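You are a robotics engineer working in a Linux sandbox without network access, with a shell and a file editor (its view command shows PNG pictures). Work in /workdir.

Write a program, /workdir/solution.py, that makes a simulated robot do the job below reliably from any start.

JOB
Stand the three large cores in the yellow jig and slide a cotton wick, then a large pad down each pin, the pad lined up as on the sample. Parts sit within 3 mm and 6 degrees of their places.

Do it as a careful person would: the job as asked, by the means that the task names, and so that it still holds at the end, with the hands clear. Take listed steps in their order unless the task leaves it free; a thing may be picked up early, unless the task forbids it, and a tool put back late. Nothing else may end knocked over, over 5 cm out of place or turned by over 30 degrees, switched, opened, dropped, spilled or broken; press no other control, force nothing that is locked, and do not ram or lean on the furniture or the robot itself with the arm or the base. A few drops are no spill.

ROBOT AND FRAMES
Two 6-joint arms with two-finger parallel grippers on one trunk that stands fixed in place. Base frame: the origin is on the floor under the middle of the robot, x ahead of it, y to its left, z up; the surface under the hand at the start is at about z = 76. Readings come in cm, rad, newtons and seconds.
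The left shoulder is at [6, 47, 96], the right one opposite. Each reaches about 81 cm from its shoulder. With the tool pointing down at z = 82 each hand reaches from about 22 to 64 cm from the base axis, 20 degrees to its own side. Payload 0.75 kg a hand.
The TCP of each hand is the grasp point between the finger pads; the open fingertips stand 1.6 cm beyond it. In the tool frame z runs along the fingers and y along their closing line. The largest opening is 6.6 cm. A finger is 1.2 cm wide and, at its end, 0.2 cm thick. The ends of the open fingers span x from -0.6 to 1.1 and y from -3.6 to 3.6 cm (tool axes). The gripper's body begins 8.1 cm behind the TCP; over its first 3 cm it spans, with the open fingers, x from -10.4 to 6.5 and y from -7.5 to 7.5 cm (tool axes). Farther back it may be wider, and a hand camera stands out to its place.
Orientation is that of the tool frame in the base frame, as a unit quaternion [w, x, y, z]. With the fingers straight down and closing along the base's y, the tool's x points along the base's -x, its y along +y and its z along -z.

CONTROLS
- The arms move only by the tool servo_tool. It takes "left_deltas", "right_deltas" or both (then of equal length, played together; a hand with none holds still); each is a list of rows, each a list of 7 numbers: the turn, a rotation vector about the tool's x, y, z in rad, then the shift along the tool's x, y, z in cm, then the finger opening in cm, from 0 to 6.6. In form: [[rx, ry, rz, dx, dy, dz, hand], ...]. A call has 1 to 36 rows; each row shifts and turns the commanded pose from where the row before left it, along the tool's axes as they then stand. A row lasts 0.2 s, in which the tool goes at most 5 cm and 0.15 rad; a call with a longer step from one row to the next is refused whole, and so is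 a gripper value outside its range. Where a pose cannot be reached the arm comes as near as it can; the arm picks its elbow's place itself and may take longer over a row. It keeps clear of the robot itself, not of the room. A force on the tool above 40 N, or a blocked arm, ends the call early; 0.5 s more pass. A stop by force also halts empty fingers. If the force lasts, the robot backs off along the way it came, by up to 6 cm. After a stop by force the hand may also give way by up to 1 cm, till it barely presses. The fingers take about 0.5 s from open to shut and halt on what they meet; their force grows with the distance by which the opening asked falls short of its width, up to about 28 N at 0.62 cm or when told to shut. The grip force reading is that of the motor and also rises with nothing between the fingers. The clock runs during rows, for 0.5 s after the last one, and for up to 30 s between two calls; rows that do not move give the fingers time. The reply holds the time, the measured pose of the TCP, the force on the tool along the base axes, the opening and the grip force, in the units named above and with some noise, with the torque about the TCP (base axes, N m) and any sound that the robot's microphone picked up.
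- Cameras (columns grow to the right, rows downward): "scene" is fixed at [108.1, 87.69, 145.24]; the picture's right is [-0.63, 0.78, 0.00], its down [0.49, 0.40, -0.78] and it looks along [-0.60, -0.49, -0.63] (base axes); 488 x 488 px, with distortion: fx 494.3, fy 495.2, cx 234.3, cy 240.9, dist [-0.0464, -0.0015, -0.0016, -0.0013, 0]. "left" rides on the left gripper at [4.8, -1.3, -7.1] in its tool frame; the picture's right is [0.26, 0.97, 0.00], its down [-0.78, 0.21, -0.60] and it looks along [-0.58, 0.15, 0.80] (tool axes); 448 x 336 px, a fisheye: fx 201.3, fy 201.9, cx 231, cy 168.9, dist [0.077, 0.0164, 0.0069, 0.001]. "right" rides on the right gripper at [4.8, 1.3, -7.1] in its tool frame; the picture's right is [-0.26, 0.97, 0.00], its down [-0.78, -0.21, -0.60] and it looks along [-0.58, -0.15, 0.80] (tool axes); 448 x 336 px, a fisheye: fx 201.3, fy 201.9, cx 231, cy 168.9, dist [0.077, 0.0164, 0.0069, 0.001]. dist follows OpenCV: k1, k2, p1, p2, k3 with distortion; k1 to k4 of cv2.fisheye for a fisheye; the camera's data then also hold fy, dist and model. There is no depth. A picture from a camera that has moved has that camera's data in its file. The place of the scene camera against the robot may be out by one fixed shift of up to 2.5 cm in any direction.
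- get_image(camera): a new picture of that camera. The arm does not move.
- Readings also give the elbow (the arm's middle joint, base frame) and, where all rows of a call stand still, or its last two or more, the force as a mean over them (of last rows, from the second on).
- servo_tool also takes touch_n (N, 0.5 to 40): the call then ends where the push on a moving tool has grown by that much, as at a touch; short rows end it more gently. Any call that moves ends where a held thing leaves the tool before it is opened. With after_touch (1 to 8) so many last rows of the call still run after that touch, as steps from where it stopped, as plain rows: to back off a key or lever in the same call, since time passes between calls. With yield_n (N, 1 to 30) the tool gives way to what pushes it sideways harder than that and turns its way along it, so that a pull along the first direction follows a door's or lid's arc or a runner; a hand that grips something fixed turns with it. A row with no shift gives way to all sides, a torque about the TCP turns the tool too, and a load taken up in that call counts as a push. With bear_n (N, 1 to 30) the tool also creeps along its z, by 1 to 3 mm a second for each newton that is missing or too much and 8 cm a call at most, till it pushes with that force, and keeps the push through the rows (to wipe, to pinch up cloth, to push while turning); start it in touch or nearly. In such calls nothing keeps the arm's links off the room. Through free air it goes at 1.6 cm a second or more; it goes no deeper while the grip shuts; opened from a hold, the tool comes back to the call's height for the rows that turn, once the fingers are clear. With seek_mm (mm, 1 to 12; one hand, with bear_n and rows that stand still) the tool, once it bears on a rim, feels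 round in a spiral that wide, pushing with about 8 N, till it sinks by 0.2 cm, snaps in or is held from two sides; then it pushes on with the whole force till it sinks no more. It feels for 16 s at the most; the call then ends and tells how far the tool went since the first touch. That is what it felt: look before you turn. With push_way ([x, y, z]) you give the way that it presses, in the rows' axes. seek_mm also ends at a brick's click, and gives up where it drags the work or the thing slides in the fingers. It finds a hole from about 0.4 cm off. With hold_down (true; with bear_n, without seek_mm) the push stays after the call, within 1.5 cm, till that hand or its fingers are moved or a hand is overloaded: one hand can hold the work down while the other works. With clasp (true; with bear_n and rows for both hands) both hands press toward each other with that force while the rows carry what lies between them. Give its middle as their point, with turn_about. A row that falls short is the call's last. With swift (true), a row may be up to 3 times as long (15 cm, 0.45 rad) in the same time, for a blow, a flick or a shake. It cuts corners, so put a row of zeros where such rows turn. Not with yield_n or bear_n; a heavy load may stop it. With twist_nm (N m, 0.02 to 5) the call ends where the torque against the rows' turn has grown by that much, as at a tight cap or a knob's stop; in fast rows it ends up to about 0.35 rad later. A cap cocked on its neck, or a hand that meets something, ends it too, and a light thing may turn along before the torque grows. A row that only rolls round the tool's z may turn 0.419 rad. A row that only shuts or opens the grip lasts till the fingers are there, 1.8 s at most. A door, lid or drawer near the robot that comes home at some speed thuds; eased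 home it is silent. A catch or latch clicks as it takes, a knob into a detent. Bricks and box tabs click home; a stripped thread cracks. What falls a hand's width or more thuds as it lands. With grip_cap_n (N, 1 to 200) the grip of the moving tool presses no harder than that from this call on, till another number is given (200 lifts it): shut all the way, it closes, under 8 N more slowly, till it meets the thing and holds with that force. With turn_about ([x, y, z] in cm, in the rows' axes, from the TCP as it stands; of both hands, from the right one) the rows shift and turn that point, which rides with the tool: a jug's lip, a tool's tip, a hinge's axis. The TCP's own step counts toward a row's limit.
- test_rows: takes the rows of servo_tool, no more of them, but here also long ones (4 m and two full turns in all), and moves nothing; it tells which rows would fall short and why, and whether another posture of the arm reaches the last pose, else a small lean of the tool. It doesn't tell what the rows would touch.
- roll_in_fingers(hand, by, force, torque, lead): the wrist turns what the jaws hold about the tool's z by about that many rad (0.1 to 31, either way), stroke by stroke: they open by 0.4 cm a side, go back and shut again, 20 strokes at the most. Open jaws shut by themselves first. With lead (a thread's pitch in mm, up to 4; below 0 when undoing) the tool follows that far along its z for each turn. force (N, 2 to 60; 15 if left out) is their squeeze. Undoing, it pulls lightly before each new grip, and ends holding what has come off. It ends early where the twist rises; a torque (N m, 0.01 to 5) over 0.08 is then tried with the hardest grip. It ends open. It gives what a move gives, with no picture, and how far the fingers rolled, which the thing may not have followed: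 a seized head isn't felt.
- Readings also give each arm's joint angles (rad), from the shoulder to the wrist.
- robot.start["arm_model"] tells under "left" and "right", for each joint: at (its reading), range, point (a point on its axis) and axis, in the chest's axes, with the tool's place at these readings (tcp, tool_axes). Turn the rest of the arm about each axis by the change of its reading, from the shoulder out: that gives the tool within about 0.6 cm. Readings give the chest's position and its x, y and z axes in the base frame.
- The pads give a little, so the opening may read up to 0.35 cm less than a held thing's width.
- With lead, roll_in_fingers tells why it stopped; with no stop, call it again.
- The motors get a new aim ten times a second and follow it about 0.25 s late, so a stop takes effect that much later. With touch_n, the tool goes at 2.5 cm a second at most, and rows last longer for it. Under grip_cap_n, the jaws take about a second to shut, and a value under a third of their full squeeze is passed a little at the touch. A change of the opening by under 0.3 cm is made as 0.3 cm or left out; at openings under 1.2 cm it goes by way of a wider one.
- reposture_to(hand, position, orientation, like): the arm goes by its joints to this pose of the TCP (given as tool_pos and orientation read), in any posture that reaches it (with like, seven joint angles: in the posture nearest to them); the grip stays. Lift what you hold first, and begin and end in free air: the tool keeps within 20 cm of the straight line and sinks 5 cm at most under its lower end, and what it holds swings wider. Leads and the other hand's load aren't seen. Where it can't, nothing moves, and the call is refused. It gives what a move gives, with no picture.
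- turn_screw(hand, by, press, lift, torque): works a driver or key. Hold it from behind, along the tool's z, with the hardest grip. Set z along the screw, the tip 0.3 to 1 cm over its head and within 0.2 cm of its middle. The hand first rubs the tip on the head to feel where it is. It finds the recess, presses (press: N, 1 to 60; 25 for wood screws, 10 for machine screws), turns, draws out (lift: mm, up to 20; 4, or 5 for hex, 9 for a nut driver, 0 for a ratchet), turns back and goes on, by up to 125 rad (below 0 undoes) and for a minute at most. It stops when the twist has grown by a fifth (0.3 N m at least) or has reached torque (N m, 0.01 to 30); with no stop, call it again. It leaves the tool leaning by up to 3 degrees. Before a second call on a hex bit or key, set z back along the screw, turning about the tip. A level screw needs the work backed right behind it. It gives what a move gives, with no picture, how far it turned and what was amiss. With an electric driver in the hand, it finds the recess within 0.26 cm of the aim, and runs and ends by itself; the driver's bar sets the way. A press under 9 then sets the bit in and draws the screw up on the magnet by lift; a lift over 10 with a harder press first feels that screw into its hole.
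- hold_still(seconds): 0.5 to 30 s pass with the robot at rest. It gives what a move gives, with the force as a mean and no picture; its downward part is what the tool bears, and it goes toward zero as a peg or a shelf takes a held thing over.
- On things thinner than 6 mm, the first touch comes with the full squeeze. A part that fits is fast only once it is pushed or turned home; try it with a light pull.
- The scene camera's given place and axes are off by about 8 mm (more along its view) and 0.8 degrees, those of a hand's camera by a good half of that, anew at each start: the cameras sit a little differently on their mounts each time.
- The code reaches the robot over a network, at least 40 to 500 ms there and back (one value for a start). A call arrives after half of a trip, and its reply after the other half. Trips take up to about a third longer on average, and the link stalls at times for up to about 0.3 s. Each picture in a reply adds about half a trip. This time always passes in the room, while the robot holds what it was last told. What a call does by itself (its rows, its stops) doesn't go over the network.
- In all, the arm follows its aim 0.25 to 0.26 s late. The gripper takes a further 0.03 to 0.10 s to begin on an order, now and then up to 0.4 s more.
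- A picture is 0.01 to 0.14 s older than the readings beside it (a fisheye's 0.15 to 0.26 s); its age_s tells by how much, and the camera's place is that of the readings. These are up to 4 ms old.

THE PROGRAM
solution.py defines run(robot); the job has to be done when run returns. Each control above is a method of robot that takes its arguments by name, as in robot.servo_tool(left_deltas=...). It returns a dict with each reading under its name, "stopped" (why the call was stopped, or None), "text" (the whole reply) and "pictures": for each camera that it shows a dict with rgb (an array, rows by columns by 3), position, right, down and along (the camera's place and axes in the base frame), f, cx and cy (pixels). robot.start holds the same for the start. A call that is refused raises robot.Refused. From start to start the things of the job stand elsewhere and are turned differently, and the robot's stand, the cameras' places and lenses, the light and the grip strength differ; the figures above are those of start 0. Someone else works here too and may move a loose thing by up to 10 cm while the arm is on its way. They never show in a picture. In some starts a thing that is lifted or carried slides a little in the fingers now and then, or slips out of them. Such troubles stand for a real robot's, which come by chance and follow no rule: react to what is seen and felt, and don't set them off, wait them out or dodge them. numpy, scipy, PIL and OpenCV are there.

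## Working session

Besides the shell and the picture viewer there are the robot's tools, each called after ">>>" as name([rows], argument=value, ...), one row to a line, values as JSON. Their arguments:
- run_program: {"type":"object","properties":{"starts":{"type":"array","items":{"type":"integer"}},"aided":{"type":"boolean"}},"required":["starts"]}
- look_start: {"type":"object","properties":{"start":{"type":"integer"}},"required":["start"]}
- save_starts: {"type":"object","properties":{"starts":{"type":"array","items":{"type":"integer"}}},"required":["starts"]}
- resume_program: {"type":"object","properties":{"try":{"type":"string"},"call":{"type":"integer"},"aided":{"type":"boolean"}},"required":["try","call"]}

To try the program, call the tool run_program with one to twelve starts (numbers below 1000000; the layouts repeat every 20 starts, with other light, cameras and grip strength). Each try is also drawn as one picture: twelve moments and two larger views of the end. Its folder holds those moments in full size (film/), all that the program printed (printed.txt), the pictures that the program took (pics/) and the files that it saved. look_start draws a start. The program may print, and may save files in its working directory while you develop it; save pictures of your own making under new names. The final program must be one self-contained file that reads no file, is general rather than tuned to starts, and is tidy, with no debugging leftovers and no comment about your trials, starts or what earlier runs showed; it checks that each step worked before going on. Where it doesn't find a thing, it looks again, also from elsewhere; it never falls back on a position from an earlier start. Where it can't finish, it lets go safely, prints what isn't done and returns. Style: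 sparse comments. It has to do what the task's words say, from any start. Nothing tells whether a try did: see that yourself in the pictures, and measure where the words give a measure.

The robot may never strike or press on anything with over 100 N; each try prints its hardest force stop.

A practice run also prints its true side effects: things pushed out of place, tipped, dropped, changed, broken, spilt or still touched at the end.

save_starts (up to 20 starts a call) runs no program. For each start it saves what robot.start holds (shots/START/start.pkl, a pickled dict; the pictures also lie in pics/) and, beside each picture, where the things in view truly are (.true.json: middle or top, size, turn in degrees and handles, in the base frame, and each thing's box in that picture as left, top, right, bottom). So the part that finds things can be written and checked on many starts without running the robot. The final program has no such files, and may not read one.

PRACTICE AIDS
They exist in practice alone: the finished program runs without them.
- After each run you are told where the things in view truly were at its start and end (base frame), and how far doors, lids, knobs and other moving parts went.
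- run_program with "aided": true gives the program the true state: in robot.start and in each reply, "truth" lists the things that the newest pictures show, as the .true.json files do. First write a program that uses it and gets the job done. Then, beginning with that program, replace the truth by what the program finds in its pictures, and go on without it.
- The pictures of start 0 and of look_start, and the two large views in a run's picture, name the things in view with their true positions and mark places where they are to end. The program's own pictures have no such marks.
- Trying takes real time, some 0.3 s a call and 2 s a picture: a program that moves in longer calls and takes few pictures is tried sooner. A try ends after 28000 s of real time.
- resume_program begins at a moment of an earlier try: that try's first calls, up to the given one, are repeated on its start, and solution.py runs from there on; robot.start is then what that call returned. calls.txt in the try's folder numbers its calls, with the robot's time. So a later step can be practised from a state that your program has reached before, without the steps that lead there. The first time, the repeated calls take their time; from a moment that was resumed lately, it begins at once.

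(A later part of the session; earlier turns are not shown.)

```bash
cd /workdir && cat src/a_geom.py src/b_vision.py
```

```text
"""Stands the three large cores in the yellow jig, then slides a wick and a pad down each pin.

Poses are 4x4 matrices in cm, in the jig's frame: its origin is on the table under the middle
of the jig, its y runs along the row of pockets. Each arm is calibrated against the jig with its
own camera, and every part is located by fitting its outline to the pictures.
"""
import copy
import itertools

import cv2
import numpy as np
from numpy.linalg import inv, norm
from scipy.spatial.transform import Rotation

X, Y, Z = np.eye(3)
DEG = np.pi / 180


class Trouble(Exception):
    """A step did not work."""


# ---------------------------------------------------------------- poses

def rot(v):
    v = np.asarray(v, float)
    a = norm(v, axis=-1)[..., None, None] / np.pi
    k = np.cross(np.eye(3), v[..., None, :])
    return np.eye(3) + np.sinc(a) * k + 0.5 * np.sinc(a / 2) ** 2 * k @ k


def pose(p=(0, 0, 0), R=np.eye(3)):
    p, R = np.asarray(p, float), np.asarray(R, float)
    T = np.zeros(np.broadcast_shapes(p.shape[:-1], R.shape[:-2]) + (4, 4))
    T[..., :3, :3], T[..., :3, 3], T[..., 3, 3] = R, p, 1
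    return T


def turn(axis, angle):
    return pose(R=rot(np.multiply.outer(angle, axis)))


def step(x):
    """The pose for a shift and a rotation vector."""
    x = np.asarray(x, float)
    return pose(x[..., :3], rot(x[..., 3:]))


def unstep(T):
    w = Rotation.from_matrix(T[..., :3, :3].reshape(-1, 3, 3)).as_rotvec()
    return np.concatenate([T[..., :3, 3], w.reshape(T.shape[:-2] + (3,))], -1)


def apply(T, points):
    return np.asarray(points) @ T[..., :3, :3].swapaxes(-1, -2) + T[..., None, :3, 3]


def between(A, B, t):
    return A @ step(np.multiply.outer(t, unstep(inv(A) @ B)))


def unit(v):
    return v / (norm(v, axis=-1, keepdims=True) + 1e-12)


def grid(*axes):
    return np.stack(np.meshgrid(*axes, indexing="ij"), -1).reshape(-1, len(axes)).astype(float)


def spread(*sigmas):
    return np.diag(np.square(np.hstack(sigmas)))


def linearise(f, x):
    r = f(x + 1e-5 * np.eye(len(x) + 1, len(x), -1))
    return r[0], (r[1:] - r[0]).T / 1e-5


# ---------------------------------------------------------------- arm geometry

UPPER, FORE, TOOL, BEND = 30.594, 30.0, 20.0, 0.1974
Q_LOW = np.array([-3.0, -1.75, 0.42, -2.4, 0.22, -3.0])
Q_HIGH = np.array([3.0, 1.17, 2.9, 2.4, 2.1, 3.0])


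def forward(side, q):
    """The tool's pose in the base frame; side is 1 for the right arm and -1 for the left."""
    q = np.moveaxis(q, -1, 0)
    return (pose((6, -47 * side, 96)) @ turn(Z, side * q[0]) @ turn(Y, q[1] + BEND)
            @ pose(UPPER * Z) @ turn(Y, q[2] - BEND) @ pose(FORE * Z) @ turn(Z, side * q[3])
            @ turn(Y, q[4]) @ turn(Z, side * q[5]) @ pose(TOOL * Z))


def backward(side, T):
    x, y, z = np.moveaxis(T[..., :3, 3] - TOOL * T[..., :3, 2] - (6, -47 * side, 96), -1, 0)
    heading, out = np.arctan2(y, x), np.hypot(x, y)
    elbow = np.arccos(np.clip((out**2 + z**2 - UPPER**2 - FORE**2) / (2 * UPPER * FORE), -1, 1))
    lean = np.arctan2(out, z) - np.arctan2(FORE * np.sin(elbow), UPPER + FORE * np.cos(elbow))
    M = turn(Y, -lean - elbow) @ turn(Z, -heading) @ T
    return np.stack([side * heading, lean - BEND, elbow + BEND,
                     side * np.arctan2(M[..., 1, 2], M[..., 0, 2]),
                     np.arccos(np.clip(M[..., 2, 2], -1, 1)),
                     side * np.arctan2(M[..., 2, 1], -M[..., 2, 0])], -1)


def leeway(q):
    """How far, in rad, a posture is from the nearest joint limit or stretched pose."""
    return np.minimum(q - Q_LOW, Q_HIGH - q).min(-1)


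def gripper_spheres(side, opening):
    """Rows of x, y, z, radius that cover a hand, in its tool frame."""
    rows = []
    for depth, s, across in grid([0, 0.6, 1.3, 2.1, 3, 4, 5.2, 6.5, 8], (-1, 1), (0, 0.5, 1)):
        x = (1 - across) * max(-0.2 - 0.36 * depth, -2.6) + across * (0.85 + 0.2 * depth)
        for y in (0.1 + 0.1 * depth, 0.25 + 0.43 * depth):
            rows.append([x, s * (opening / 2 + y), 1.55 - depth, 0.1 + 0.04 * depth])
    return np.vstack([rows,
                      grid((-2.3, 0, 2.3), np.linspace(-7.2, 7.2, 9), (-8.4, -11), [0.8]),
                      grid(np.linspace(-10.1, -4, 5), (-1.9, 0, 1.9), (-8.4, -10.4, -12.5), [0.8]),
                      grid((4.2, 6.1), (1.3 * side - 0.9, 1.3 * side + 0.9), (-7.2, -9), [0.8]),
                      grid([0], [0], (-13, -16.5, -20), [4.6])])


def box(centre, half, T=np.eye(4)):
    return inv(T @ pose(centre)), np.array(half, float)


def distance(points, boxes):
    nearest = np.inf
    for into, half in boxes:
        x, y, z = np.moveaxis(np.abs(apply(into, points)) - half, -1, 0)
        outside = np.sqrt(np.maximum(x, 0) ** 2 + np.maximum(y, 0) ** 2 + np.maximum(z, 0) ** 2)
        nearest = np.minimum(nearest, outside + np.minimum(np.maximum(np.maximum(x, y), z), 0))
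    return nearest


def gaps(T, spheres, boxes):
    """The gap between the boxes and each sphere, for each pose in T that carries the spheres."""
    points = apply(T, spheres[:, :3])
    return distance(points.reshape(-1, 3), boxes).reshape(points.shape[:-1]) - spheres[:, 3]


def blocked(points, eye, boxes):
    """Which points have a box between them and the eye."""
    hit = np.zeros(len(points), bool)
    for into, half in boxes:
        start = apply(into, points)
        ends = (np.array([-half, half])[:, None] - start) / (apply(into, [eye]) - start + 1e-9)
        enter, leave = ends.min(0).max(1), ends.max(0).min(1)
        hit |= (np.maximum(enter, 0) < np.minimum(leave, 1))
    return hit


# ---------------------------------------------------------------- pictures and outline fitting

LIGHT, YELLOW, WHITE, EITHER = range(4)  # EITHER is WHITE, with no side known to be brighter


class View:
    """A fisheye picture and the pose it was taken from."""

    def __init__(self, picture, T):
        self.T, self.k, self.screens = T, picture["dist"], []
        self.f = np.array([picture["f"], picture["fy"]])
        self.c = np.array([picture["cx"], picture["cy"]])
        self.rgb = picture["rgb"].astype(np.float32)
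        r, g, b = np.moveaxis(self.rgb, -1, 0)
        self.planes = np.dstack([0.45 * (r + g) + 0.1 * b, 0.7 * (r - b), np.minimum(r, b)])
        soft = cv2.GaussianBlur(self.planes, (0, 0), 1.2)
        slope = np.stack([np.gradient(soft, axis=1), np.gradient(soft, axis=0)], -1)
        self.slope = slope / (norm(slope, axis=-1, keepdims=True) + 5)
        v, u = np.indices(r.shape)
        self.free = np.pad(np.hypot(u - self.c[0], v - self.c[1])[3:-3, 3:-3] < 232, 3)

    def at(self, T):
        other = copy.copy(self)
        other.T = T
        return other

    def project(self, points):
        C = apply(inv(self.T), points)
        r = np.hypot(C[..., 0], C[..., 1]) + 1e-12
        t = np.minimum(np.arctan2(r, C[..., 2]), 1.5)
        bent = t * (1 + t * t * np.polyval(self.k[::-1], t * t))
        return C[..., :2] * (bent / r)[..., None] * self.f + self.c

    def pixel(self, uv):
        rows, columns = self.free.shape
        index = np.clip(np.rint(uv).astype(int), 0, (columns - 1, rows - 1))
        return index[..., 1], index[..., 0]

    def sees(self, points):
        return self.free[self.pixel(self.project(points))] & ~blocked(points, self.T[:3, 3], self.screens)

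    def behind(self, screens):
        """The same view, leaving out what these boxes hide."""
        other = copy.copy(self)
        other.screens = screens
        return other

    def hide(self, points, margin=2):
        """Leaves out what lies behind the hull of these points."""
        mask = np.zeros(self.free.shape, np.uint8)
        hull = cv2.convexHull(np.rint(self.project(points)).astype(np.int32))
        cv2.fillConvexPoly(mask, hull, 1)
        cv2.polylines(mask, [hull], True, 1, 2 * margin)
        self.free = self.free & (mask == 0)

    def sample(self, image, uv):
        uv = uv.astype(np.float32)
        return cv2.remap(image, uv[..., 0], uv[..., 1], cv2.INTER_LINEAR)

    def normals(self, edges, T):
        """Where the edge points fall, and the picture's direction towards their brighter side."""
        uv, along, bright = (self.project(apply(T, edges[:, :3] + 0.01 * d))
                             for d in (0, edges[:, 3:6], edges[:, 6:9]))
        n = unit((along - uv)[:, ::-1] * (-1, 1))
        return uv, n * np.sign((n * (bright - uv)).sum(1))[:, None]

    def match(self, edges, poses):
        """How well the outline agrees with the picture at each of some similar poses."""
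        n = self.normals(edges, poses[0])[1]
        v, u = self.pixel(self.project(apply(poses, edges[:, :3])))
        agree = (self.slope[v, u, np.minimum(edges[:, 9], WHITE).astype(int)] * n).sum(-1)
        agree = np.where(edges[:, 9] == EITHER, np.abs(agree), agree)
        return np.where(self.free[v, u], agree, 0.1).mean(-1)

    def snap(self, edges, T, reach):
        """The nearest picture edge to each outline point: place, normal and weight."""
        uv, n = self.normals(edges, T)
        s, i = np.arange(-reach - 1.5, reach + 1.6, 0.5), np.arange(len(edges))
        line = uv[:, None] + s[:, None] * n[:, None]
        beside = n[:, None, ::-1] * (-1, 1)
        level = sum(self.sample(self.planes, line + d * beside) for d in (-1, 0, 1)) / 3
        level = level[i, :, np.minimum(edges[:, 9], WHITE).astype(int)]
        s, rise = s[2:-2], (level[:, 4:] - level[:, :-4]) / 2
        rise = np.where(edges[:, 9:] == EITHER, np.abs(rise), rise)
        peak = (rise[:, 1:-1] >= rise[:, :-2]) & (rise[:, 1:-1] >= rise[:, 2:])
        merit = peak * np.sqrt(np.maximum(rise[:, 1:-1], 0)) * np.exp(-0.5 * (s[1:-1] / reach) ** 2)
        k = merit.argmax(1) + 1
        a, b, c = rise[i, k - 1], rise[i, k], rise[i, k + 1]
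        found = uv + n * (s[k] + np.clip((c - a) / (8 * b - 4 * a - 4 * c + 1e-6), -0.5, 0.5))[:, None]
        good = (b > 3.5) & peak[i, k - 1] & self.free[self.pixel(found)]
        return found, n, good * np.minimum(b / 12, 1)


class Fit:
    """The pose near T, within the covariance, at which outlines best fit their views."""

    def __init__(self, pairs, T, covariance, reaches=(5, 4, 3, 2, 2), start=None):
        prior = inv(covariance)
        x = np.zeros(6) if start is None else unstep(inv(T) @ start)
        for reach in reaches:
            self.T, rows = T @ step(x), []
            for view, outline in pairs:
                edges = outline((inv(self.T) @ view.T)[:3, 3])
                edges = edges[view.sees(apply(self.T, edges[:, :3]))]
                if len(edges):
                    found, n, weight = view.snap(edges, self.T, reach)
                    r, J = linearise(lambda d: ((view.project(apply(self.T @ step(d), edges[:, :3]))
                                                 - found) * n).sum(-1), np.zeros(6))
                    rows.append(np.column_stack([J, r, weight]))
            rows = np.vstack(rows + [np.zeros((1, 8))])
            J, r, weight, d = rows[:, :6], rows[:, 6], rows[:, 7], np.zeros(6)
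            for _ in range(8):
                w = weight / np.sqrt(1 + ((r + J @ d) * 4 / reach) ** 2)
                A = J * w[:, None]
                d = -np.linalg.solve(A.T @ A + prior, A.T @ (r * w) + prior @ x)
            x, miss = unstep(inv(T) @ self.T @ step(d)), r + J @ d
        self.T, self.rows = T @ step(x), np.column_stack([A, miss * w])
        self.covariance = inv(A.T @ A + prior)
        self.count = len(rows) - 1
        self.support = np.sum((weight > 0) & (np.abs(miss) < 0.9)) / max(self.count, 20)


def search(pairs, T, covariance):
    """Like Fit, for a pose that may be many pixels off."""
    random, root = np.random.default_rng(0), np.linalg.cholesky(covariance)
    outlines = [(view, outline((inv(T) @ view.T)[:3, 3])) for view, outline in pairs]
    outlines = [(view, edges[~blocked(apply(T, edges[:, :3]), view.T[:3, 3], view.screens)])
                for view, edges in outlines]
    kept = np.zeros((1, 6))
    for width, count, keep in ((1.2, 2500, 30), (0.3, 900, 12), (0.12, 600, 4)):
        tried = np.vstack([kept, kept[random.integers(len(kept), size=count)]
                           + width * random.standard_normal((count, 6))])
        poses = T @ step(tried @ root.T)
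        merit = sum(view.match(edges[::len(edges) // 90 + 1], poses) for view, edges in outlines if len(edges))
        kept = tried[np.argsort(0.002 * (tried**2).sum(1) - merit / len(pairs))[:keep]]
    fits = [Fit(pairs, T, covariance, start=T @ step(root @ x)) for x in kept]
    return max(fits, key=lambda fit: fit.support)


# ---------------------------------------------------------------- outlines
# An outline is a table of points, each with its tangent, its brighter side and a colour plane,
# for an eye at a given place in the thing's own frame.

def line(a, b, bright, plane, count, trim=0.15):
    a, b = np.array(a, float), np.array(b, float)
    points = a + np.linspace(trim, norm(b - a) - trim, count)[:, None] * unit(b - a)
    return np.hstack([points, np.tile(np.r_[unit(b - a), bright, plane], (count, 1))])


def oval(a, b, power, count):
    """Points round a superellipse, and its outward normals there."""
    angle = (np.arange(count) + 0.5) * 2 * np.pi / count
    way = np.column_stack([np.cos(angle), np.sin(angle), 0 * angle])
    way /= norm(way, power, axis=1, keepdims=True)
    return way * (a, b, 0), unit(np.sign(way) * np.abs(way) ** (power - 1) / (a, b, 1))


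def rim(shape, z, sign, plane, count):
    points, out = oval(*shape, count)
    return np.column_stack([points + z * Z, np.cross(Z, out), -sign * out, np.full(count, plane)])


def flanks(shape, low, high, eye, sign, plane, count):
    """The two lines where an upright oval rod turns away from the eye."""
    points, out = oval(*shape, 180)
    front = ((eye - points) * out).sum(1) > 0
    return np.vstack([np.empty((0, 10))]
                     + [line(points[i] + low * Z, points[i] + high * Z, -sign * out[i], plane, count)
                        for i in np.flatnonzero(front != np.roll(front, 1))])


def cap(shape, z, up, eye, plane, count):
    """The part of a pale rod's end that stands against the background."""
    edges = rim(shape, z, 1, plane, count)
    front = ((eye - edges[:, :3]) * edges[:, 6:9]).sum(1) < 0
    shown = up * (eye[2] - z) > 0
    if not shown:
        edges[:, 6:9] = 0.3 * edges[:, 6:9] - up * Z
    return edges[front != shown]


def pad_outline(eye):
    shape = (2.187, 1.248, 2.68)
    return np.vstack([flanks(shape, -1.64, 1.64, eye, 1, WHITE, 12)]
                     + [cap(shape, up * 1.64, up, eye, WHITE, 40) for up in (-1, 1)])


def wick_outline(eye):
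    shape = (0.4, 0.4, 2)
    edges = [flanks(shape, -1.18, 1.18, eye, 1, EITHER, 12)]
    for up in (-1, 1):
        edges.append(cap(shape, up * 1.18, up, eye, EITHER, 16))
        if up * eye[2] > 1.2 + 0.4 * norm(eye[:2]):
            edges.append(rim((0.21, 0.21, 2), up * 1.18, -1, WHITE, 10))
    return np.vstack(edges)


PIN_TIP = 4.64


def core_outline(eye):
    flange, across = (2.21, 1.22, 2.66), 0.1 * unit(np.cross(Z, eye))
    edges = [flanks((0.155, 0.155, 2), 1.5, PIN_TIP - 0.1, eye, 1, EITHER, 12),
             line(PIN_TIP * Z - across, PIN_TIP * Z + across, -Z, EITHER, 3, 0.05),
             cap(flange, -0.03, 1, eye, WHITE, 40), cap(flange, -0.33, -1, eye, WHITE, 40),
             flanks((1.83, 1.15, 3), -2.1, -0.7, eye, -1, LIGHT, 6)]
    if eye[1] > 0.3 * norm(eye):
        label = np.array([[-1.41, 0.79, -3.84], [1.24, 0.79, -3.84], [1.24, 0.79, -2.32], [-1.41, 0.79, -2.32]])
        edges += [line(a, b, label.mean(0) - (a + b) / 2, LIGHT, 8, 0.25)
                  for a, b in zip(label, np.roll(label, 1, 0))]
    edges = np.vstack(edges)
    solid = [box((0.1, 0, -2.5), (1.8, 0.7, 2.1)), box((0, 0, -1.3), (1.5, 1.05, 0.9)),
             box((0, 0, -0.18), (1.85, 0.9, 0.1))]
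    return edges[~blocked(edges[:, :3], eye, solid)]


POCKETS = (-6.6, 0.0, 6.6)
RACK = np.array([-10.51, -4.5, 0.0])
SAMPLE = np.array([0.5, 18.7, 0.0])


def station_outline(eye):
    hx, hy, top, foot = 1.9, 9.79, 2.953, 0.43
    rack, edges = RACK + 0.593 * Z, []
    for s in (-1, 1):
        flank, end = s * eye[0] > hx + 0.3, s * eye[1] > hy + 0.3
        edges += [line((s * hx, -hy, top), (s * hx, hy, top), -s * X, LIGHT if flank else YELLOW, 36),
                  line((-hx, s * hy, top), (hx, s * hy, top), -s * Y, LIGHT if end else YELLOW, 12),
                  line(rack + (s * 1.288, -6.4, 0), rack + (s * 1.288, 6.4, 0), -s * X, WHITE, 22),
                  line(rack + (-1.288, s * 6.4, 0), rack + (1.288, s * 6.4, 0), -s * Y, WHITE, 8)]
        for t in (-1, 1):
            if end != (t * eye[0] > hx + 0.3):
                edges.append(line((t * hx, s * hy, foot), (t * hx, s * hy, top),
                                  -t * X if end else -s * Y, YELLOW, 7))
        if end:
            edges.append(line((-hx, s * hy, foot), (hx, s * hy, foot), Z, YELLOW, 10))
        if s * eye[1] > 0:
            edges.append(line((-2.2, s * 11.39, 0.33), (2.2, s * 11.39, 0.33), -s * Y, WHITE, 10))
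        for y in POCKETS:
            if s * eye[0] > 0.6 * eye[2]:
                edges.append(line((s * 1.068, y - 2, top), (s * 1.068, y + 2, top), s * X, LIGHT, 7))
            if s * (eye[1] - y) > 0.6 * eye[2]:
                edges.append(line((-1, y + s * 2.014, top), (1, y + s * 2.014, top), s * Y, LIGHT, 5))
        if eye[0] < -6:
            z = 1.643 + s * 0.629
            edges += [line((-hx, s * 3.535, 1), (-hx, s * 3.535, 2.3), s * Y, YELLOW, 4),
                      line((-hx, -3.5, z), (-hx, 3.5, z), s * Z, YELLOW, 10)]
    return np.vstack(edges)


def finger_outline(opening):
    def outline(eye):
        edges = []
        for s in (-1, 1):
            far, near = np.array([[-0.155, s * opening / 2, 1.6], [0.827, s * opening / 2, 1.6]])
            outer = near + s * 0.187 * Y
            edges += [line(far, far + 4.5 * np.array([-0.363, s * 0.101, -1]), -X, LIGHT, 20, 0.25),
                      line(outer, outer + 3 * np.array([0.203, s * 0.434, -1]), X, LIGHT, 14, 0.25)]
            if opening / 2 > s * eye[1] + 0.4:
                edges.append(line(far, near, Z, LIGHT, 5, 0.25))
        return np.vstack(edges)
    return outline


def finger_hull(s, opening):
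    depth = np.linspace(0, 9.1, 8)[:, None]
    points = np.vstack([(-0.155, 0, 1.6) + depth * (-0.363, 0.101, -1),
                        (0.827, 0, 1.6) + depth * (0.203, 0.101, -1),
                        (0.827, 0.187, 1.6) + depth * (0.203, 0.434, -1)])
    return (points + opening / 2 * Y) * (1, s, 1)


def plan_view(view, image, height, centre, half, cell):
    """The image laid flat at a height: rows run along x and columns along y."""
    xs, ys = (np.arange(c - h, c + h, cell) for c, h in zip(centre, half))
    points = grid(xs, ys, [height]).reshape(len(xs), len(ys), 3)
    uv = view.project(points)
    return view.sample(image, uv), view.free[view.pixel(uv)], points


def spot_jig(view):
    """The rough pose of the one yellow bar of the jig's size in a picture, or None."""
    r, g, b = np.moveaxis(view.rgb, -1, 0)
    yellow = ((np.minimum(r, g) > 1.45 * b + 12) & (np.abs(r - g) < 0.25 * r)).astype(np.float32)
    flat, _, points = plan_view(view, yellow, 2.2, (0, 0), (30, 40), 0.25)
    best = (0.4, None)
    for yaw in np.arange(-24, 25, 4) * DEG:
        cells = np.abs(apply(turn(Z, -yaw), grid(*[np.arange(-56, 57) / 4] * 2, [0])))
        inside = (cells[:, 0] < 2) & (cells[:, 1] < 9.8)
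        around = (cells[:, 0] < 5.5) & (cells[:, 1] < 13) & ~((cells[:, 0] < 3) & (cells[:, 1] < 11))
        kernel = inside / inside.sum() - 1.5 * around / around.sum()
        merit = cv2.filter2D(flat, -1, kernel.reshape(113, 113).astype(np.float32))
        at = np.unravel_index(merit.argmax(), merit.shape)
        if merit[at] > best[0]:
            best = (merit[at], pose(points[at] * (1, 1, 0)) @ turn(Z, yaw))
    return best[1]
```

```bash
cd /workdir && cat src/c_hand.py src/d_plan.py
```

```text
# ---------------------------------------------------------------- hands

WIDE = 6.6
MOUNTS = {-1: step((4.8, -1.27, -7.1, -0.5435, -0.419, 1.2635)),
          1: step((4.8, 1.27, -7.1, -0.448, -0.583, 1.76))}
# Joint offsets, then where the base stands, then how the fingers sit on the wrist.
ARM_PRIOR = spread([0.035] * 6, [3] * 3, 0.012, 0.012, 0.07, [0.1] * 3, [0.006] * 3)
VIEW_NOISE = spread([0.04] * 3, [0.0018] * 3)
FIXTURES = [box((0, 0, -50), (200, 200, 50)), box((0, 0, 1.5), (1.9, 9.8, 1.5)),
            box((0, 0, 0), (2.2, 11.4, 0.6)), box(RACK, (1.3, 6.4, 0.8)), box(RACK, (0.2, 3.8, 2.4)),
            box(SAMPLE, (1.7, 2.4, 10.2)), box(SAMPLE, (1.7, 4.4, 0.6))]
CLUTTER = [box((18, 25.5, 0), (11.5, 10, 2.2)), box((25, 60, 0), (20, 21, 5)),
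           box((36, 0, 0), (18, 40, 9))]


class Drive:
    """Learns how far the aim has to lead each joint: its sag, its friction, and the aim's own error."""

    PIVOT = pose((35, 0, 95))
    JITTER = spread([0.05] * 3, [0.002] * 3)

    def __init__(self, side, q):
        self.side, self.aim = side, forward(side, q)
        self.band = np.array([0, -14, -4, 0, -2, 0, 1.6, 13, 6, 3, 3, 3.6]) / 1000
        self.covariance = spread([0.25] * 3, [0.005] * 3, np.array([0.5, 4, 2, 2, 2, 1, 0.5, 3, 2, 1, 1, 1]) / 1000)

    def lose_aim(self, q):
        self.aim = forward(self.side, q + self.terms(q, 0) @ self.band)
        self.covariance[:6], self.covariance[:, :6] = 0, 0
        self.covariance[:6, :6] = spread([0.6] * 3, [0.012] * 3)

    def terms(self, q, way):
        reach = UPPER * np.sin(q[1] + BEND) + FORE * np.sin(q[1] + q[2]) + 6 * np.sin(q[1] + q[2] + q[4])
        load = np.diag([1, np.clip(reach / 38 - 0.38, 0.4, 1.3), 1, 1, 1, 1])
        return np.hstack([load, load * way])

    def aim_for(self, q, way):
        return forward(self.side, q + self.terms(q, way) @ self.band)

    def learn(self, wanted, got, way, distance):
        def shifted(x):
            return self.PIVOT @ step(x) @ inv(self.PIVOT) @ self.aim

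        J = linearise(lambda x: backward(self.side, shifted(x)), np.zeros(6))[1]
        own = linearise(lambda x: backward(self.side, self.aim @ step(x)), np.zeros(6))[1]
        moved = way != 0
        H = np.hstack([-J, self.terms(wanted, way)])[moved]
        noise = (own @ self.JITTER @ own.T + spread([0.0012] * 6))[moved][:, moved]
        P = self.covariance + (0.02 + min(distance, 1)) * spread(
            [0.02] * 3, [0.0005] * 3, np.array([0.4, 3, 2, 2, 2, 1, 0.2, 1.5, 1, 0.5, 0.5, 0.5]) / 1000)
        gain = P @ H.T @ inv(H @ P @ H.T + noise)
        change = gain @ np.clip(wanted - got, -0.03, 0.03)[moved]
        self.aim, self.band, self.covariance = shifted(change[:6]), self.band + change[6:], P - gain @ H @ P


class Hand:
    """One arm with its gripper and camera: calibration, and moves that allow for joint friction."""

    def __init__(self, robot, name):
        self.robot, self.name, self.side = robot, name, 1 if name == "right" else -1
        self.mount, self.base = MOUNTS[self.side], pose((-48, 0, -76))
        self.x, self.covariance, self.sightings = np.zeros(18), ARM_PRIOR, []
        self.opening = WIDE
        self.read(robot.start)
        self.drive = Drive(self.side, self.q)

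    def read(self, reply):
        """Takes in a reply; the tool's position refines the coarse joint readings."""
        name = self.name
        coarse = np.delete(np.array(reply[name + "_joint angles"], float), 2)
        miss, J = linearise(lambda q: forward(self.side, q)[:, :3, 3] - reply[name + "_tool_pos"], coarse)
        self.q = coarse - J.T @ np.linalg.solve(J @ J.T + 100 * np.eye(3), miss)
        self.width = reply[name + "_gripper_width"]
        self.force = np.array(reply[name + "_force"], float)

    def tool_at(self, q, x=None):
        x = self.x if x is None else x
        return step(x[..., 6:12]) @ self.base @ forward(self.side, q + x[..., :6]) @ step(x[..., 12:])

    @property
    def tool(self):
        return self.tool_at(self.q)

    def joints(self, T):
        x = self.x
        return backward(self.side, inv(step(x[6:12]) @ self.base) @ T @ inv(step(x[12:]))) - x[:6]

    def platform(self):
        return box((0, 0, 80), (18, 60, 12), step(self.x[6:12]) @ self.base)

    def send(self, aims, **limits):
        """Runs the aim through these poses, a row each; False if the robot stopped early."""
        rows, drive = [], self.drive
        for aim in aims:
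            d = unstep(inv(drive.aim) @ aim)
            parts = int(max(norm(d[:3]) / 4.8, norm(d[3:]) / 0.145)) + 1
            path = between(drive.aim, aim, np.linspace(0, 1, parts + 1))
            rows += [[*np.roll(row, 3).round(7).tolist(), self.opening]
                     for row in unstep(inv(path[:-1]) @ path[1:])]
            drive.aim = aim
        for first in range(0, len(rows), 36):
            reply = self.robot.servo_tool(**{self.name + "_deltas": rows[first:first + 36]}, **limits)
            self.read(reply)
            if reply["stopped"]:
                drive.lose_aim(self.q)
                return False
        return True

    def follow(self, path, learn=True):
        """Leads the joints through a list of postures, then slackens them so that they stay."""
        aims, way, before, start = [], np.zeros(6), self.q, self.q
        for q in path:
            moves = np.abs(q - before) > (3e-4, 3e-4, 5e-4, 1e-3, 1e-3, 2e-3)
            way, before = np.where(moves, np.sign(q - before), way), np.where(moves, q, before)
            aims.append(self.drive.aim_for(q, way))
        if not self.send(aims + [aims[-1]] * 2 + [self.drive.aim_for(path[-1], 0)]):
            raise Trouble(f"the {self.name} arm was stopped on its way")
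        if learn:
            self.drive.learn(path[-1], self.q, way, np.abs(path[-1] - start).max())

    def sweep(self, *postures):
        """Goes through postures in joint space, easing in and out."""
        knots = np.array([self.q, *postures])
        dense = np.vstack([np.linspace(a, b, 20, endpoint=False) for a, b in zip(knots, knots[1:])]
                          + [knots[-1]])
        T = forward(self.side, dense)
        d = unstep(inv(T[:-1]) @ T[1:])
        time = np.r_[0, np.cumsum(np.max([norm(d[:, :3], axis=1) / 3.6, norm(d[:, 3:], axis=1) / 0.12,
                                          np.abs(np.diff(dense, axis=0)).max(1) / 0.13], 0) + 1e-6)]
        count = int(time[-1]) + 4
        speed = np.minimum(1, np.minimum(np.arange(count) + 1, count - np.arange(count) - 0.5) / 3)
        at = np.cumsum(speed) / speed.sum() * time[-1]
        self.follow(np.column_stack([np.interp(at, time, joint) for joint in dense.T]))

    def glide(self, T, pace=0.6, learn=True):
        """Goes straight to a pose, at about this many cm a row."""
        d = unstep(inv(self.tool) @ T)
        count = int(max(norm(d[:3]) / pace, norm(d[3:]) / 0.06)) + 1
        path = self.joints(between(self.tool, T, np.arange(1, count + 1) / count))
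        if leeway(path).min() < -0.1 or np.abs(np.diff(np.vstack([self.q, path]), axis=0)).max() > 0.4:
            raise Trouble(f"the {self.name} arm cannot go straight there")
        self.follow(path, learn)

    def settle(self, T, within=0.1, point=np.eye(4), tries=6):
        """Brings a point of the tool to where T puts it, with as few joints as will do."""
        goal, weight = T @ point, np.array([1, 1, 0.4, 3, 3, 3])

        def misses(q):
            here = self.tool_at(q) @ point
            return weight * np.hstack([here[:, :3, 3] - goal[:3, 3], unstep(inv(goal) @ here)[:, 3:]])

        for _ in range(tries):
            r, J = linearise(misses, self.q)
            if norm(r) < within:
                return True
            options = []
            for used in itertools.product((0, 1), repeat=6):
                A = J * used
                d = -np.linalg.solve(A.T @ A + 4 * np.eye(6), A.T @ r)
                options.append((norm(r + A @ d) ** 2 + 4 * d @ d + 0.0007 * sum(used), list(d)))
            self.follow([self.q + min(options)[1]])
        return norm(misses(self.q[None])) < within

    def grip(self, opening, **limits):
        self.opening = opening
        self.send([self.drive.aim] * 3, **limits)

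    def picture(self):
        picture = self.robot.get_image(camera=self.name)["pictures"][self.name]
        view = View(picture, self.tool @ self.mount)
        view.q, view.width, view.whole = self.q, self.width, view.free
        self.mask_fingers(view)
        return view

    def mask_fingers(self, view):
        view.T, view.free = self.tool_at(view.q) @ self.mount, view.whole
        for s in (-1, 1):
            view.hide(apply(self.tool_at(view.q), finger_hull(s, view.width)))

    def find_fingers(self, views):
        """Works out how the camera sits from where it sees the fingers at several openings."""
        pairs = [(view.at(MOUNTS[self.side]), finger_outline(view.width)) for view in views]
        for (view, _), original in zip(pairs, views):
            view.free = original.whole
        fit = search(pairs, np.eye(4), spread([0.4] * 3, [0.008] * 3))
        self.mount = inv(fit.T) @ MOUNTS[self.side]
        return fit

    def calibrate(self, view, rough=False):
        """Improves the arm's model from where the jig and the rack show in a picture."""
        view.T = self.tool_at(view.q) @ self.mount
        J = linearise(lambda x: unstep(view.T @ inv(self.tool_at(view.q, x) @ self.mount)), self.x)[1]
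        doubt = J @ self.covariance @ J.T + VIEW_NOISE
        pairs = [(view, station_outline)]
        fit = search(pairs, np.eye(4), doubt) if rough else Fit(pairs, np.eye(4), doubt, (3, 2, 2))
        if fit.count < 50 or fit.support < 0.55:
            return None
        rows = np.linalg.qr(fit.rows, mode="r")[:6]
        rows = inv(np.linalg.cholesky(0.5 * np.eye(6) + rows[:, :6] @ VIEW_NOISE @ rows[:, :6].T)) @ rows
        self.sightings.append((view.q, inv(fit.T) @ view.T, rows))
        q, seen, rows = (np.array(column) for column in zip(*self.sightings))

        def misses(x):
            d = unstep(seen @ inv(self.tool_at(q, x[:, None]) @ self.mount))
            return (np.einsum("nij,knj->kni", rows[..., :6], d) + rows[..., 6]).reshape(len(x), -1)

        for _ in range(4):
            r, J = linearise(misses, self.x)
            w = np.repeat(1 / (1 + (r.reshape(-1, 6) ** 2).sum(1) / 40), 6)
            self.covariance = inv(J.T @ (J * w[:, None]) + inv(ARM_PRIOR))
            self.x = self.x - self.covariance @ (J.T @ (w * r) + inv(ARM_PRIOR) @ self.x)
        view.T = self.tool_at(view.q) @ self.mount
        return fit


# ---------------------------------------------------------------- parts

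FLIP_Z, FLIP_X = turn(Z, np.array([0, np.pi])), turn(X, np.array([0, np.pi]))


def grasps(point, depth, angles):
    """Tool poses on a part: closing along its x, leaning from its axis, the camera on either side."""
    down = pose(R=np.column_stack([Y, X, -Z]))
    leaning = pose(point) @ turn(X, -np.array(angles) * DEG) @ down
    return (leaning[:, None] @ FLIP_Z @ pose((-0.3, 0, -depth))).reshape(-1, 4, 4)


class Kind:
    """A sort of part; its z runs along the pin or the bore."""

    def __init__(self, name, outline, blocks, same, holds, rests, width, force, seat, travel):
        self.name, self.outline, self.blocks, self.same = name, outline, blocks, same.reshape(-1, 4, 4)
        self.holds, self.rests, self.width, self.force = holds, np.array(rests), width, force
        self.seat, self.travel = seat, travel
        self.spheres = np.vstack([grid(*(np.linspace(c - h, c + h, int(h * 1.5) + 2)
                                         for c, h in zip(*block)), [0]) for block in blocks])
        self.wide, self.ajar = min(width + 2, WIDE), width + 0.9


CORE = Kind("core", core_outline,
            blocks=[((0, 0, -2.3), (1.95, 0.9, 2.3)), ((0, 0, -0.2), (2.2, 1.2, 0.2)), ((0, 0, 2.3), (0.2, 0.2, 2.3))],
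            same=FLIP_Z, holds=grasps((0, 0, -0.2), 0.9, range(30, 141, 5)),
            rests=[pose(1.34 * Z) @ turn(X, 85 * DEG) @ flip for flip in FLIP_Z],
            width=4.4, force=25, seat=5.1, travel=3.2)
PAD = Kind("pad", pad_outline, blocks=[((0, 0, 0), (2.2, 1.25, 1.7))],
           same=FLIP_Z[:, None] @ FLIP_X, holds=grasps((0, 0, 0.1), 0.9, range(25, 91, 5)),
           rests=[pose(1.25 * Z) @ turn(X, 90 * DEG), pose(1.7 * Z)],
           width=4.4, force=12, seat=1.7, travel=5.1)
WICK = Kind("wick", wick_outline, blocks=[((0, 0, 0), (0.4, 0.4, 1.2))],
            same=turn(Z, np.arange(0, 360, 20) * DEG)[:, None] @ FLIP_X, holds=grasps((0, 0, 0.4), 1.1, (25, 35, 45)),
            rests=[pose(0.4 * Z) @ turn(X, 90 * DEG), pose(1.2 * Z)],
            width=0.8, force=10, seat=1.2, travel=5.0)


class Part:
    def __init__(self, kind, T):
        self.kind, self.T, self.placed = kind, T, False

    def boxes(self, grow=0.0):
        return [box(centre, np.add(half, grow), self.T) for centre, half in self.kind.blocks]


def colour_mask(view, kind):
    """Where a picture has the part's colour: black for a core, white for the others."""
    low, high = view.rgb.min(2), view.rgb.max(2)
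    table = np.median(high[view.free & (view.rgb[..., 1] > 1.4 * view.rgb[..., 0] + 8)])
    if kind is CORE:
        return (high < 0.55 * table) | (view.planes[..., YELLOW] > 0.12 * high + 6)
    return (low > 0.68 * high) & (high > 0.9 * table)


def find_parts(kind, views, taken):
    """Loose parts of a kind on the table, best seen first, away from the boxes that are taken."""
    size, cell = (5 if kind is WICK else 11), 0.25
    share, seen = 0, 0
    for view in views:
        mask = colour_mask(view, kind).astype(np.float32)
        flat, free, points = plan_view(view, mask, 1.3 * kind.rests[0][2, 3], (0, 6), (23, 41), cell)
        eye = view.T[:3, 3] - points
        weight = free * (eye[..., 2] / norm(eye, axis=-1)) ** 3 / norm(eye, axis=-1) ** 2
        share, seen = share + flat * weight, seen + weight
    share = cv2.blur(share / (seen + 1e-5), (size, size))
    share[distance(points.reshape(-1, 3), taken).reshape(share.shape) < 0.3] = 0
    fits = []
    for _ in range(14):
        at = np.unravel_index(share.argmax(), share.shape)
        if share[at] < 0.3:
            break
        share[norm(points - points[at], axis=-1) < 0.28 * size] = 0
        fits += identify(kind, views, points[at] * (1, 1, 0))
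    found = []
    for merit, T in sorted(fits, key=lambda fit: -fit[0]):
        if merit > 0.62 and all(norm(T[:3, 3] - other[:3, 3]) > 0.25 * size for _, other in found):
            found.append((merit, T))
    return found


def identify(kind, views, spot):
    """Tries a part in each way it can rest near a spot; gives how well each does, and its pose."""
    around = spot + grid((-2, 0, 2), (-2, 0, 2), [1.5]) * (1, 1, kind.rests[0][2, 3])
    views = [view for view in views if view.sees(around).mean() > 0.7 and view.T[2, 3] > 5]
    views = sorted(views, key=lambda view: norm(view.T[:3, 3] - spot) ** 2 / view.T[2, 3])[:3]
    if not views:
        return []
    shifts = np.arange(-5, 5.1) * (0.15 if kind is WICK else 0.3)
    shifts = pose(spot + grid(shifts, shifts, [0])[np.roll(np.arange(121), -60)])
    middle = pose((0, 0, 2.4 if kind is CORE else 0))
    results = []
    for rest in kind.rests:
        tried = []
        for yaw in np.arange(0, 360 if kind is CORE else 180, 12) * DEG:
            poses = shifts @ turn(Z, yaw) @ pose((rest @ middle)[:3, 3] * (1, 1, 0)) @ rest
            merit = sum(view.match(kind.outline((inv(poses[0]) @ view.T)[:3, 3])[::2], poses) for view in views)
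            tried.append((merit.max() / len(views), poses[merit.argmax()]))
        merit, T = max(tried, key=lambda entry: entry[0])
        if merit > 0.25:
            fit = Fit([(view, kind.outline) for view in views], T, on_table(T, 0.4, 0.15), (4, 3, 3, 2, 2))
            results.append((fit.support, fit.T))
    return results


def on_table(T, shift, swing):
    """The covariance, in its own frame, of a part that is free to slide and turn on the table."""
    into = np.kron(np.eye(2), T[:3, :3].T)
    return into @ spread(shift, shift, 0.1, 0.035, 0.035, swing) @ into.T
```

```bash
cd /workdir && cat src/e_bench.py tplan.py exp3.py
```

```text
# ---------------------------------------------------------------- moving about

PARKED = np.array([0.15, -0.3, 1.9, 0, 1.45, 0])


def pick_path(T):
    return np.stack([T, T @ pose(-3 * Z), T @ pose(-7 * Z), pose(3.5 * Z) @ T], -3)


def place_path(T, height):
    return np.stack([T, pose(height / 2 * Z) @ T, pose((height + 0.5) * Z) @ T, T @ pose(-4 * Z)], -3)


class Bench:
    """The two hands, the parts, and the ways between them."""

    def __init__(self, robot):
        self.hands = [Hand(robot, "left"), Hand(robot, "right")]
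        self.parts, self.held, self.in_hand = [], None, None

    def part_boxes(self, *without):
        return [b for part in self.parts if part not in (*without, self.held) for b in part.boxes()]

    def obstacles(self, hand, *without):
        return FIXTURES + CLUTTER + [hand.platform()] + self.part_boxes(*without)

    def body(self, hand):
        spheres = gripper_spheres(hand.side, hand.width if self.held else max(hand.opening, hand.width))
        if self.held is None:
            return spheres
        load = self.held.kind.spheres.copy()
        load[:, :3] = apply(self.in_hand, load[:, :3])
        return np.vstack([spheres, load])

    def travel(self, hand, q):
        """Takes a hand to a posture, raising it on the way as far as is needed."""
        if leeway(q) < -0.1:
            raise Trouble(f"out of the {hand.name} arm's reach")
        for other in self.hands:
            if other is not hand and q is not PARKED and np.abs(other.q - PARKED).max() > 0.15:
                self.travel(other, PARKED)
        spheres, boxes = self.body(hand), self.obstacles(hand)
        ends = gaps(hand.tool_at(np.array([hand.q, q])), spheres, boxes).min(-1)
        lifts = sorted(itertools.product((0, 0.06, 0.14, 0.27, 0.45), repeat=2), key=sum)
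        for folded, lift in itertools.product((False, True), lifts):
            knots = [hand.q, *(p - up * np.eye(6)[1] for p, up in zip((hand.q, q), lift)), q]
            if folded:
                knots.insert(2, np.r_[(hand.q[0] + q[0]) / 2, -0.1, 1.4, 0, 1.2, (hand.q[5] + q[5]) / 2])
            path = hand.tool_at(np.vstack([np.linspace(a, b, int(np.abs(b - a).max() / 0.04) + 2)
                                           for a, b in zip(knots, knots[1:])]))
            away = norm(path[:, None, :3, 3] - path[[0, -1], :3, 3], axis=-1)
            needed = np.minimum((ends - 0.3 + 0.2 * away).min(1), 2)
            if all(np.all(gaps(path[k::4], spheres, boxes).min(-1) > needed[k::4]) for k in (2, 0, 1, 3)):
                return hand.sweep(*knots[1:])
        raise Trouble(f"no free way for the {hand.name} arm")

    def viewpoint(self, hand, target, span, steep=(55, 70, 85), headings=range(0, 360, 20), near=None):
        """The handiest posture that shows a point beside the fingers from so far off, or None."""
        heading, slope, roll = grid(headings, steep, range(0, 360, 20)).T * DEG
        tools = (pose(target) @ turn(Z, heading) @ turn(Y, np.pi / 2 + slope) @ turn(Z, roll)
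                 @ pose(-span * Z) @ turn(X, -0.38) @ inv(hand.mount))
        q = hand.joints(tools)
        room = leeway(q)
        cost = norm((q - (hand.q if near is None else near)) * (2, 2, 2, 1, 1, 0.6), axis=1)
        order = [i for i in np.argsort(cost - 3 * np.minimum(room, 0.3)) if room[i] > 0.03]
        spheres, boxes = self.body(hand), self.obstacles(hand)
        return next((q[i] for i in order if gaps(tools[i], spheres, boxes).min() > 2.5), None)

    def look(self, hand, target, span, **how):
        q = self.viewpoint(hand, target, span, **how)
        if q is None:
            return None
        self.travel(hand, q)
        return hand.picture()

    def get_bearings(self, hand):
        """Finds the jig and calibrates a hand; gives the pictures that this took."""
        for x, y in ((0, 0), (-6, -10), (-6, 10), (6, 0)):
            view = self.look(hand, (x, y, 0), 30, steep=(65, 80))
            jig = view and spot_jig(view)
            if jig is not None:
                break
        else:
            raise Trouble("the jig was not found")
        hand.base, views, s = inv(jig) @ hand.base, [view], -hand.side
        tour = [((-5, 0, 0), 22, 50, 0, 3.5, 0), ((0, 0, 0), 19, 45, -60, 5, 0),
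                ((-9, 14 * s, 0), 28, 80, -20, WIDE, 0), ((-2, 22 * s, 0), 28, 85, -60, WIDE, -2.6),
                ((-6, 4 * s, 0), 22, 85, 0, WIDE, -2.6)]
        for target, span, slope, heading, hand.opening, roll in tour:
            view = self.look(hand, target, span, steep=(slope - 8, slope), near=np.r_[hand.q[:5], roll],
                             headings=s * heading + np.array([-20, 0, 20]))
            views += [view] if view else []
            if len(views) == 4 and view and hand.find_fingers(views).support < 0.5:
                raise Trouble(f"the {hand.name} camera does not show the fingers")
        for view in views:
            hand.mask_fingers(view)
            hand.calibrate(view, rough=True)
        for view in views:
            hand.mask_fingers(view)
        return views

    # ------------------------------------------------------------ choosing grips

    def ease(self, hand, paths, opening, boxes=None):
        """How comfortably a hand can go through each of these short paths; -inf where it cannot."""
        q = hand.joints(paths)
        room = leeway(q).min(-1)
        able = (room > 0) & (np.abs(q - q[..., :1, :]).max((-1, -2)) < 1)
        ease = np.where(able, np.minimum(room / 0.35, 1), -np.inf)
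        if boxes is not None and able.any():
            spheres = gripper_spheres(hand.side, opening)
            gap = gaps(paths[able], spheres, boxes).min(1)
            tips = spheres[:, 2] > -2
            spare = np.minimum(gap[:, tips].min(1) / 0.3, gap[:, ~tips].min(1) / 1.2)
            ease[able] = np.where(spare > 0, ease[able] * np.minimum(0.2 + spare, 1), -np.inf)
        return ease

    def pick_ease(self, hand, part, T, holds, exact=True):
        """The ease of taking a part at T, for each of its like sides and each hold."""
        tools = T[..., None, None, :, :] @ part.kind.same[:, None] @ holds
        boxes = self.obstacles(hand, part) if exact else None
        return self.ease(hand, pick_path(tools), part.kind.wide, boxes)

    def place_ease(self, hand, part, tools, height, exact=True):
        boxes = self.obstacles(hand, part) if exact else None
        return self.ease(hand, place_path(tools, height), part.kind.ajar, boxes)

    def plan(self, parts, goals):
        """The best next move: hand, part, hold, the index of a goal, and a place on the table if
        the part has to be laid down and taken anew on its way there."""
        kind = parts[0].kind
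        takes = np.array([[self.pick_ease(hand, part, part.T, kind.holds) for part in parts]
                          for hand in self.hands])
        puts = np.array([[self.place_ease(hand, parts[0], goal @ kind.same[:, None] @ kind.holds, kind.travel).max(0)
                          for goal in goals] for hand in self.hands])
        direct = np.minimum(takes[:, :, None], puts[:, None, :, None])
        direct = direct + 0.1 * (takes[:, :, None] + puts[:, None, :, None])
        h, p, g, side, hold = np.unravel_index(direct.argmax(), direct.shape)
        best = (direct.max(), (self.hands[h], parts[p], kind.same[side] @ kind.holds[hold], g, None))
        if best[0] < 0.5:
            g = puts.max((0, 2)).argmax()
            for p in np.argsort([norm(part.T[:3, 3] - goals[g][:3, 3]) for part in parts]):
                ease, move = self.plan_stopover(parts[p], takes[:, p], puts[:, g])
                if 0.6 * ease > best[0]:
                    best = (0.6 * ease, (move[0], parts[p], move[1], g, move[2]))
                if ease > 0.5:
                    break
        if best[0] < 0:
            raise Trouble(f"no way was found to handle a {kind.name}")
        return best[1]

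    def free_places(self, part):
        """Poses on the bare table for a part, resting on the side that it rests on now."""
        kind = part.kind
        rests = (kind.rests[:, None] @ (FLIP_Z[:1] if kind is CORE else kind.same)).reshape(-1, 4, 4)
        rest = rests[(rests[:, 2, :3] @ part.T[2, :3]).argmax()]
        x, y, yaw = grid(np.arange(-16, 4, 3), np.arange(-27, 36, 3), np.arange(0, 360, 20) * DEG).T
        places = pose(np.column_stack([x, y, 0 * x])) @ turn(Z, yaw) @ rest
        spheres = kind.spheres[::3]
        room = gaps(places, spheres, FIXTURES[1:] + CLUTTER + self.part_boxes(part)).min(1)
        edge = (apply(places, spheres[:, :3])[..., :2] - (-19, -31)).min((1, 2))
        return places[(room > 2) & (edge > 0)]

    def plan_stopover(self, part, takes, puts):
        kind, places = part.kind, self.free_places(part)
        holds = [(kind.same[:, None] @ kind.holds)[take > 0] for take in takes]
        holds = [each[::len(each) // 12 + 1] for each in holds]
        eases = [take[take > 0][::(take > 0).sum() // 12 + 1] for take in takes]

        def rate(places, exact):
            there = [np.minimum(self.place_ease(hand, part, places[:, None] @ hold, 2.5, exact), ease)
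                     for hand, hold, ease in zip(self.hands, holds, eases)]
            onward = [np.minimum(self.pick_ease(hand, part, places, kind.holds[put > 0], exact), put[put > 0])
                      .max((1, 2), initial=-np.inf) for hand, put in zip(self.hands, puts)]
            there, onward = np.hstack(there), np.max(onward, 0)
            best = there.max(1, initial=-np.inf)
            carry = norm(places[:, :3, 3] - part.T[:3, 3], axis=1)
            return np.minimum(best, onward) + 0.1 * (best + onward) - 0.003 * carry, there

        rough = rate(places, False)[0]
        order = [i for i in np.argsort(-rough) if rough[i] > 0]
        best = (-np.inf, None)
        for first in range(0, min(len(order), 200), 10):
            some = places[order[first:first + 10]]
            ease, there = rate(some, True)
            if ease.max() > best[0]:
                k = there[ease.argmax()].argmax()
                best = (ease.max(), (self.hands[int(k >= len(holds[0]))], np.vstack(holds)[k], some[ease.argmax()]))
            if best[0] > 0.8 * rough[order[first]]:
                break
        return best

exec(open('dev.py').read())
for s in map(int,sys.argv[1:]):
    b=fake_bench(s); out=[]; t0=time.time()
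    for kind in(CORE,WICK,PAD):
        goals=[pose((0,y,5.1+(0 if kind is CORE else kind.seat)))@turn(Z,90*DEG) for y in POCKETS]
        for it in range(8):
            parts=[p for p in b.parts if p.kind is kind and not p.placed]
            if not goals: break
            try: h,p,hold,g,S=b.plan(parts,goals)
            except Trouble as e: out.append('FAIL'); break
            e=b.ease(h,pick_path(p.T@hold)[None],kind.wide,b.obstacles(h,p))[0]
            if S is None:
                e2=b.place_ease(h,p,goals[g]@kind.same@hold,kind.travel).max()
                p.T=goals.pop(g); p.placed=True; out.append('%s%s%.1f/%.1f'%(h.name[0].upper(),describe(hold),e,e2))
            else: p.T=S; out.append('(%s%s%.1f %d,%d)'%(h.name[0],describe(hold),e,S[0,3],S[1,3]))
        out.append('|')
    print(s,*out,'%.0fs'%(time.time()-t0),flush=True)
def truth_pose(t,O):
    x=rot([0,0,t.get('yaw',0)*DEG])[:,0]; z=np.cross(x,Z)*np.sin(t.get('tilt',0)*DEG)+Z*np.cos(t.get('tilt',0)*DEG)
    return pose(np.array(t['centre'])-O,np.stack([x,np.cross(z,x),z],1))
def err(h,T): d=unstep(inv(T)@h.tool); return np.r_[T[:3,:3]@d[:3],d[3:]/DEG].round(2)
O=np.array([48.5,-2,76])
def things(v,name): return [t for t in v.truth if t['name']==name]
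def st(h,tag,T=None): print(tag,NOW[0],'' if T is None else err(h,T),'w',h.width,'ff',h.reply[h.name+'_finger_force'],'F',h.force)
def best(b,h,part,Ts,holds):
    out=[]
    for i,T in enumerate(Ts):
        q=h.joints(T); l=leeway(q)
        if l>0: out.append((min(l,.3)*3+min(clearance(T,gripper_spheres(h.side,6),b.obstacles(h,part)),.5),i))
    return sorted(out)[::-1]
def run(robot):
    b=Bench(robot); h=b.hands[0]
    vs=b.get_bearings(h)
    seen={}
    for t in robot.start['truth']: seen[tuple(t['centre'])]=t
    K={'large core':CORE,'large pad':PAD,'cotton wick':WICK}
    b.parts=[Part(K[t['name']],truth_pose(t,O)) for t in seen.values() if t['name'] in K]
    core=min([p for p in b.parts if p.kind is CORE],key=lambda p:abs(p.T[1,3]-20))
    # staging pick from the body end
    G=grasps((0,0,-.2),.9,[110])
    for g in G: print(h.joints(core.T@g),clearance(core.T@g,gripper_spheres(-1,6.6),b.obstacles(h,core)))
    g=max(G,key=lambda g:leeway(h.joints(core.T@g))); T=core.T@g
    for back in(8,3.5):
        b.travel(h,h.joints(T@pose(-back*Z))); st(h,'hover',T@pose(-back*Z)); h.picture()
    h.glide(T); st(h,'at',T); h.settle(T); st(h,'settled',T); h.picture()
    h.grip(0); st(h,'grip',T); v=h.picture(); print(things(v,'large core'))
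    b.held,b.in_hand=core,inv(g)
    h.glide(pose(4*Z)@T,1); st(h,'lift'); v=h.picture()
    S=pose((-13,18,0))@turn(Z,np.pi)@CORE.lying
    print('stage',h.joints(S@g))
    b.travel(h,h.joints(pose(2*Z)@S@g)); v=h.picture()
    h.glide(pose(.1*Z)@S@g); st(h,'down',S@g); h.grip(5.6); v=h.picture(); h.glide(S@g@pose(-4*Z),1); v=h.picture()
    b.held=None; t=min(things(v,'large core'),key=lambda t:norm(np.array(t['centre'])-O-S[:3,3])); core.T=truth_pose(t,O); print(t,unstep(inv(S)@core.T))
    g=grasps((0,0,-.2),.9,[45])[1]; T=core.T@g; P=pose((0,6.6,5.1))@FLIP_Z@g
    print(h.joints(T),clearance(T,gripper_spheres(-1,6.6),b.obstacles(h,core)),h.joints(P))
    P=min(P,key=lambda P:P[0,2]*-1); h.opening=6.2
    for back in(8,3.5):
        b.travel(h,h.joints(T@pose(-back*Z))); st(h,'hover',T@pose(-back*Z)); h.picture()
    h.glide(T); st(h,'at',T); h.settle(T); st(h,'settled',T); h.picture()
    h.grip(0); st(h,'grip',T); v=h.picture()
    b.held,b.in_hand=core,inv(g)
    h.glide(pose(4*Z)@T,1); st(h,'lift'); v=h.picture()
    b.travel(h,h.joints(pose(3.6*Z)@P)); v=h.picture(); st(h,'over',pose(3.6*Z)@P)
    print([(t['centre'],t['yaw'],t['tilt']) for t in things(v,'large core')],(h.tool@inv(g))[:3,3]+O)
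    h.settle(pose(3.2*Z)@P,.05); st(h,'settled',pose(3.2*Z)@P)
    for z in(2,1,0,-.3):
        h.glide(pose(z*Z)@P,.3,False); st(h,'in%g'%z,pose(z*Z)@P)
    v=h.picture(); print([(t['centre'],t['yaw'],t['tilt']) for t in things(v,'large core')])
    h.grip(5.4); st(h,'open'); h.glide(h.tool@pose(-5*Z),1); v=h.picture(); b.held=None
    print([(t['centre'],t['yaw'],t['tilt']) for t in things(v,'large core')])
```

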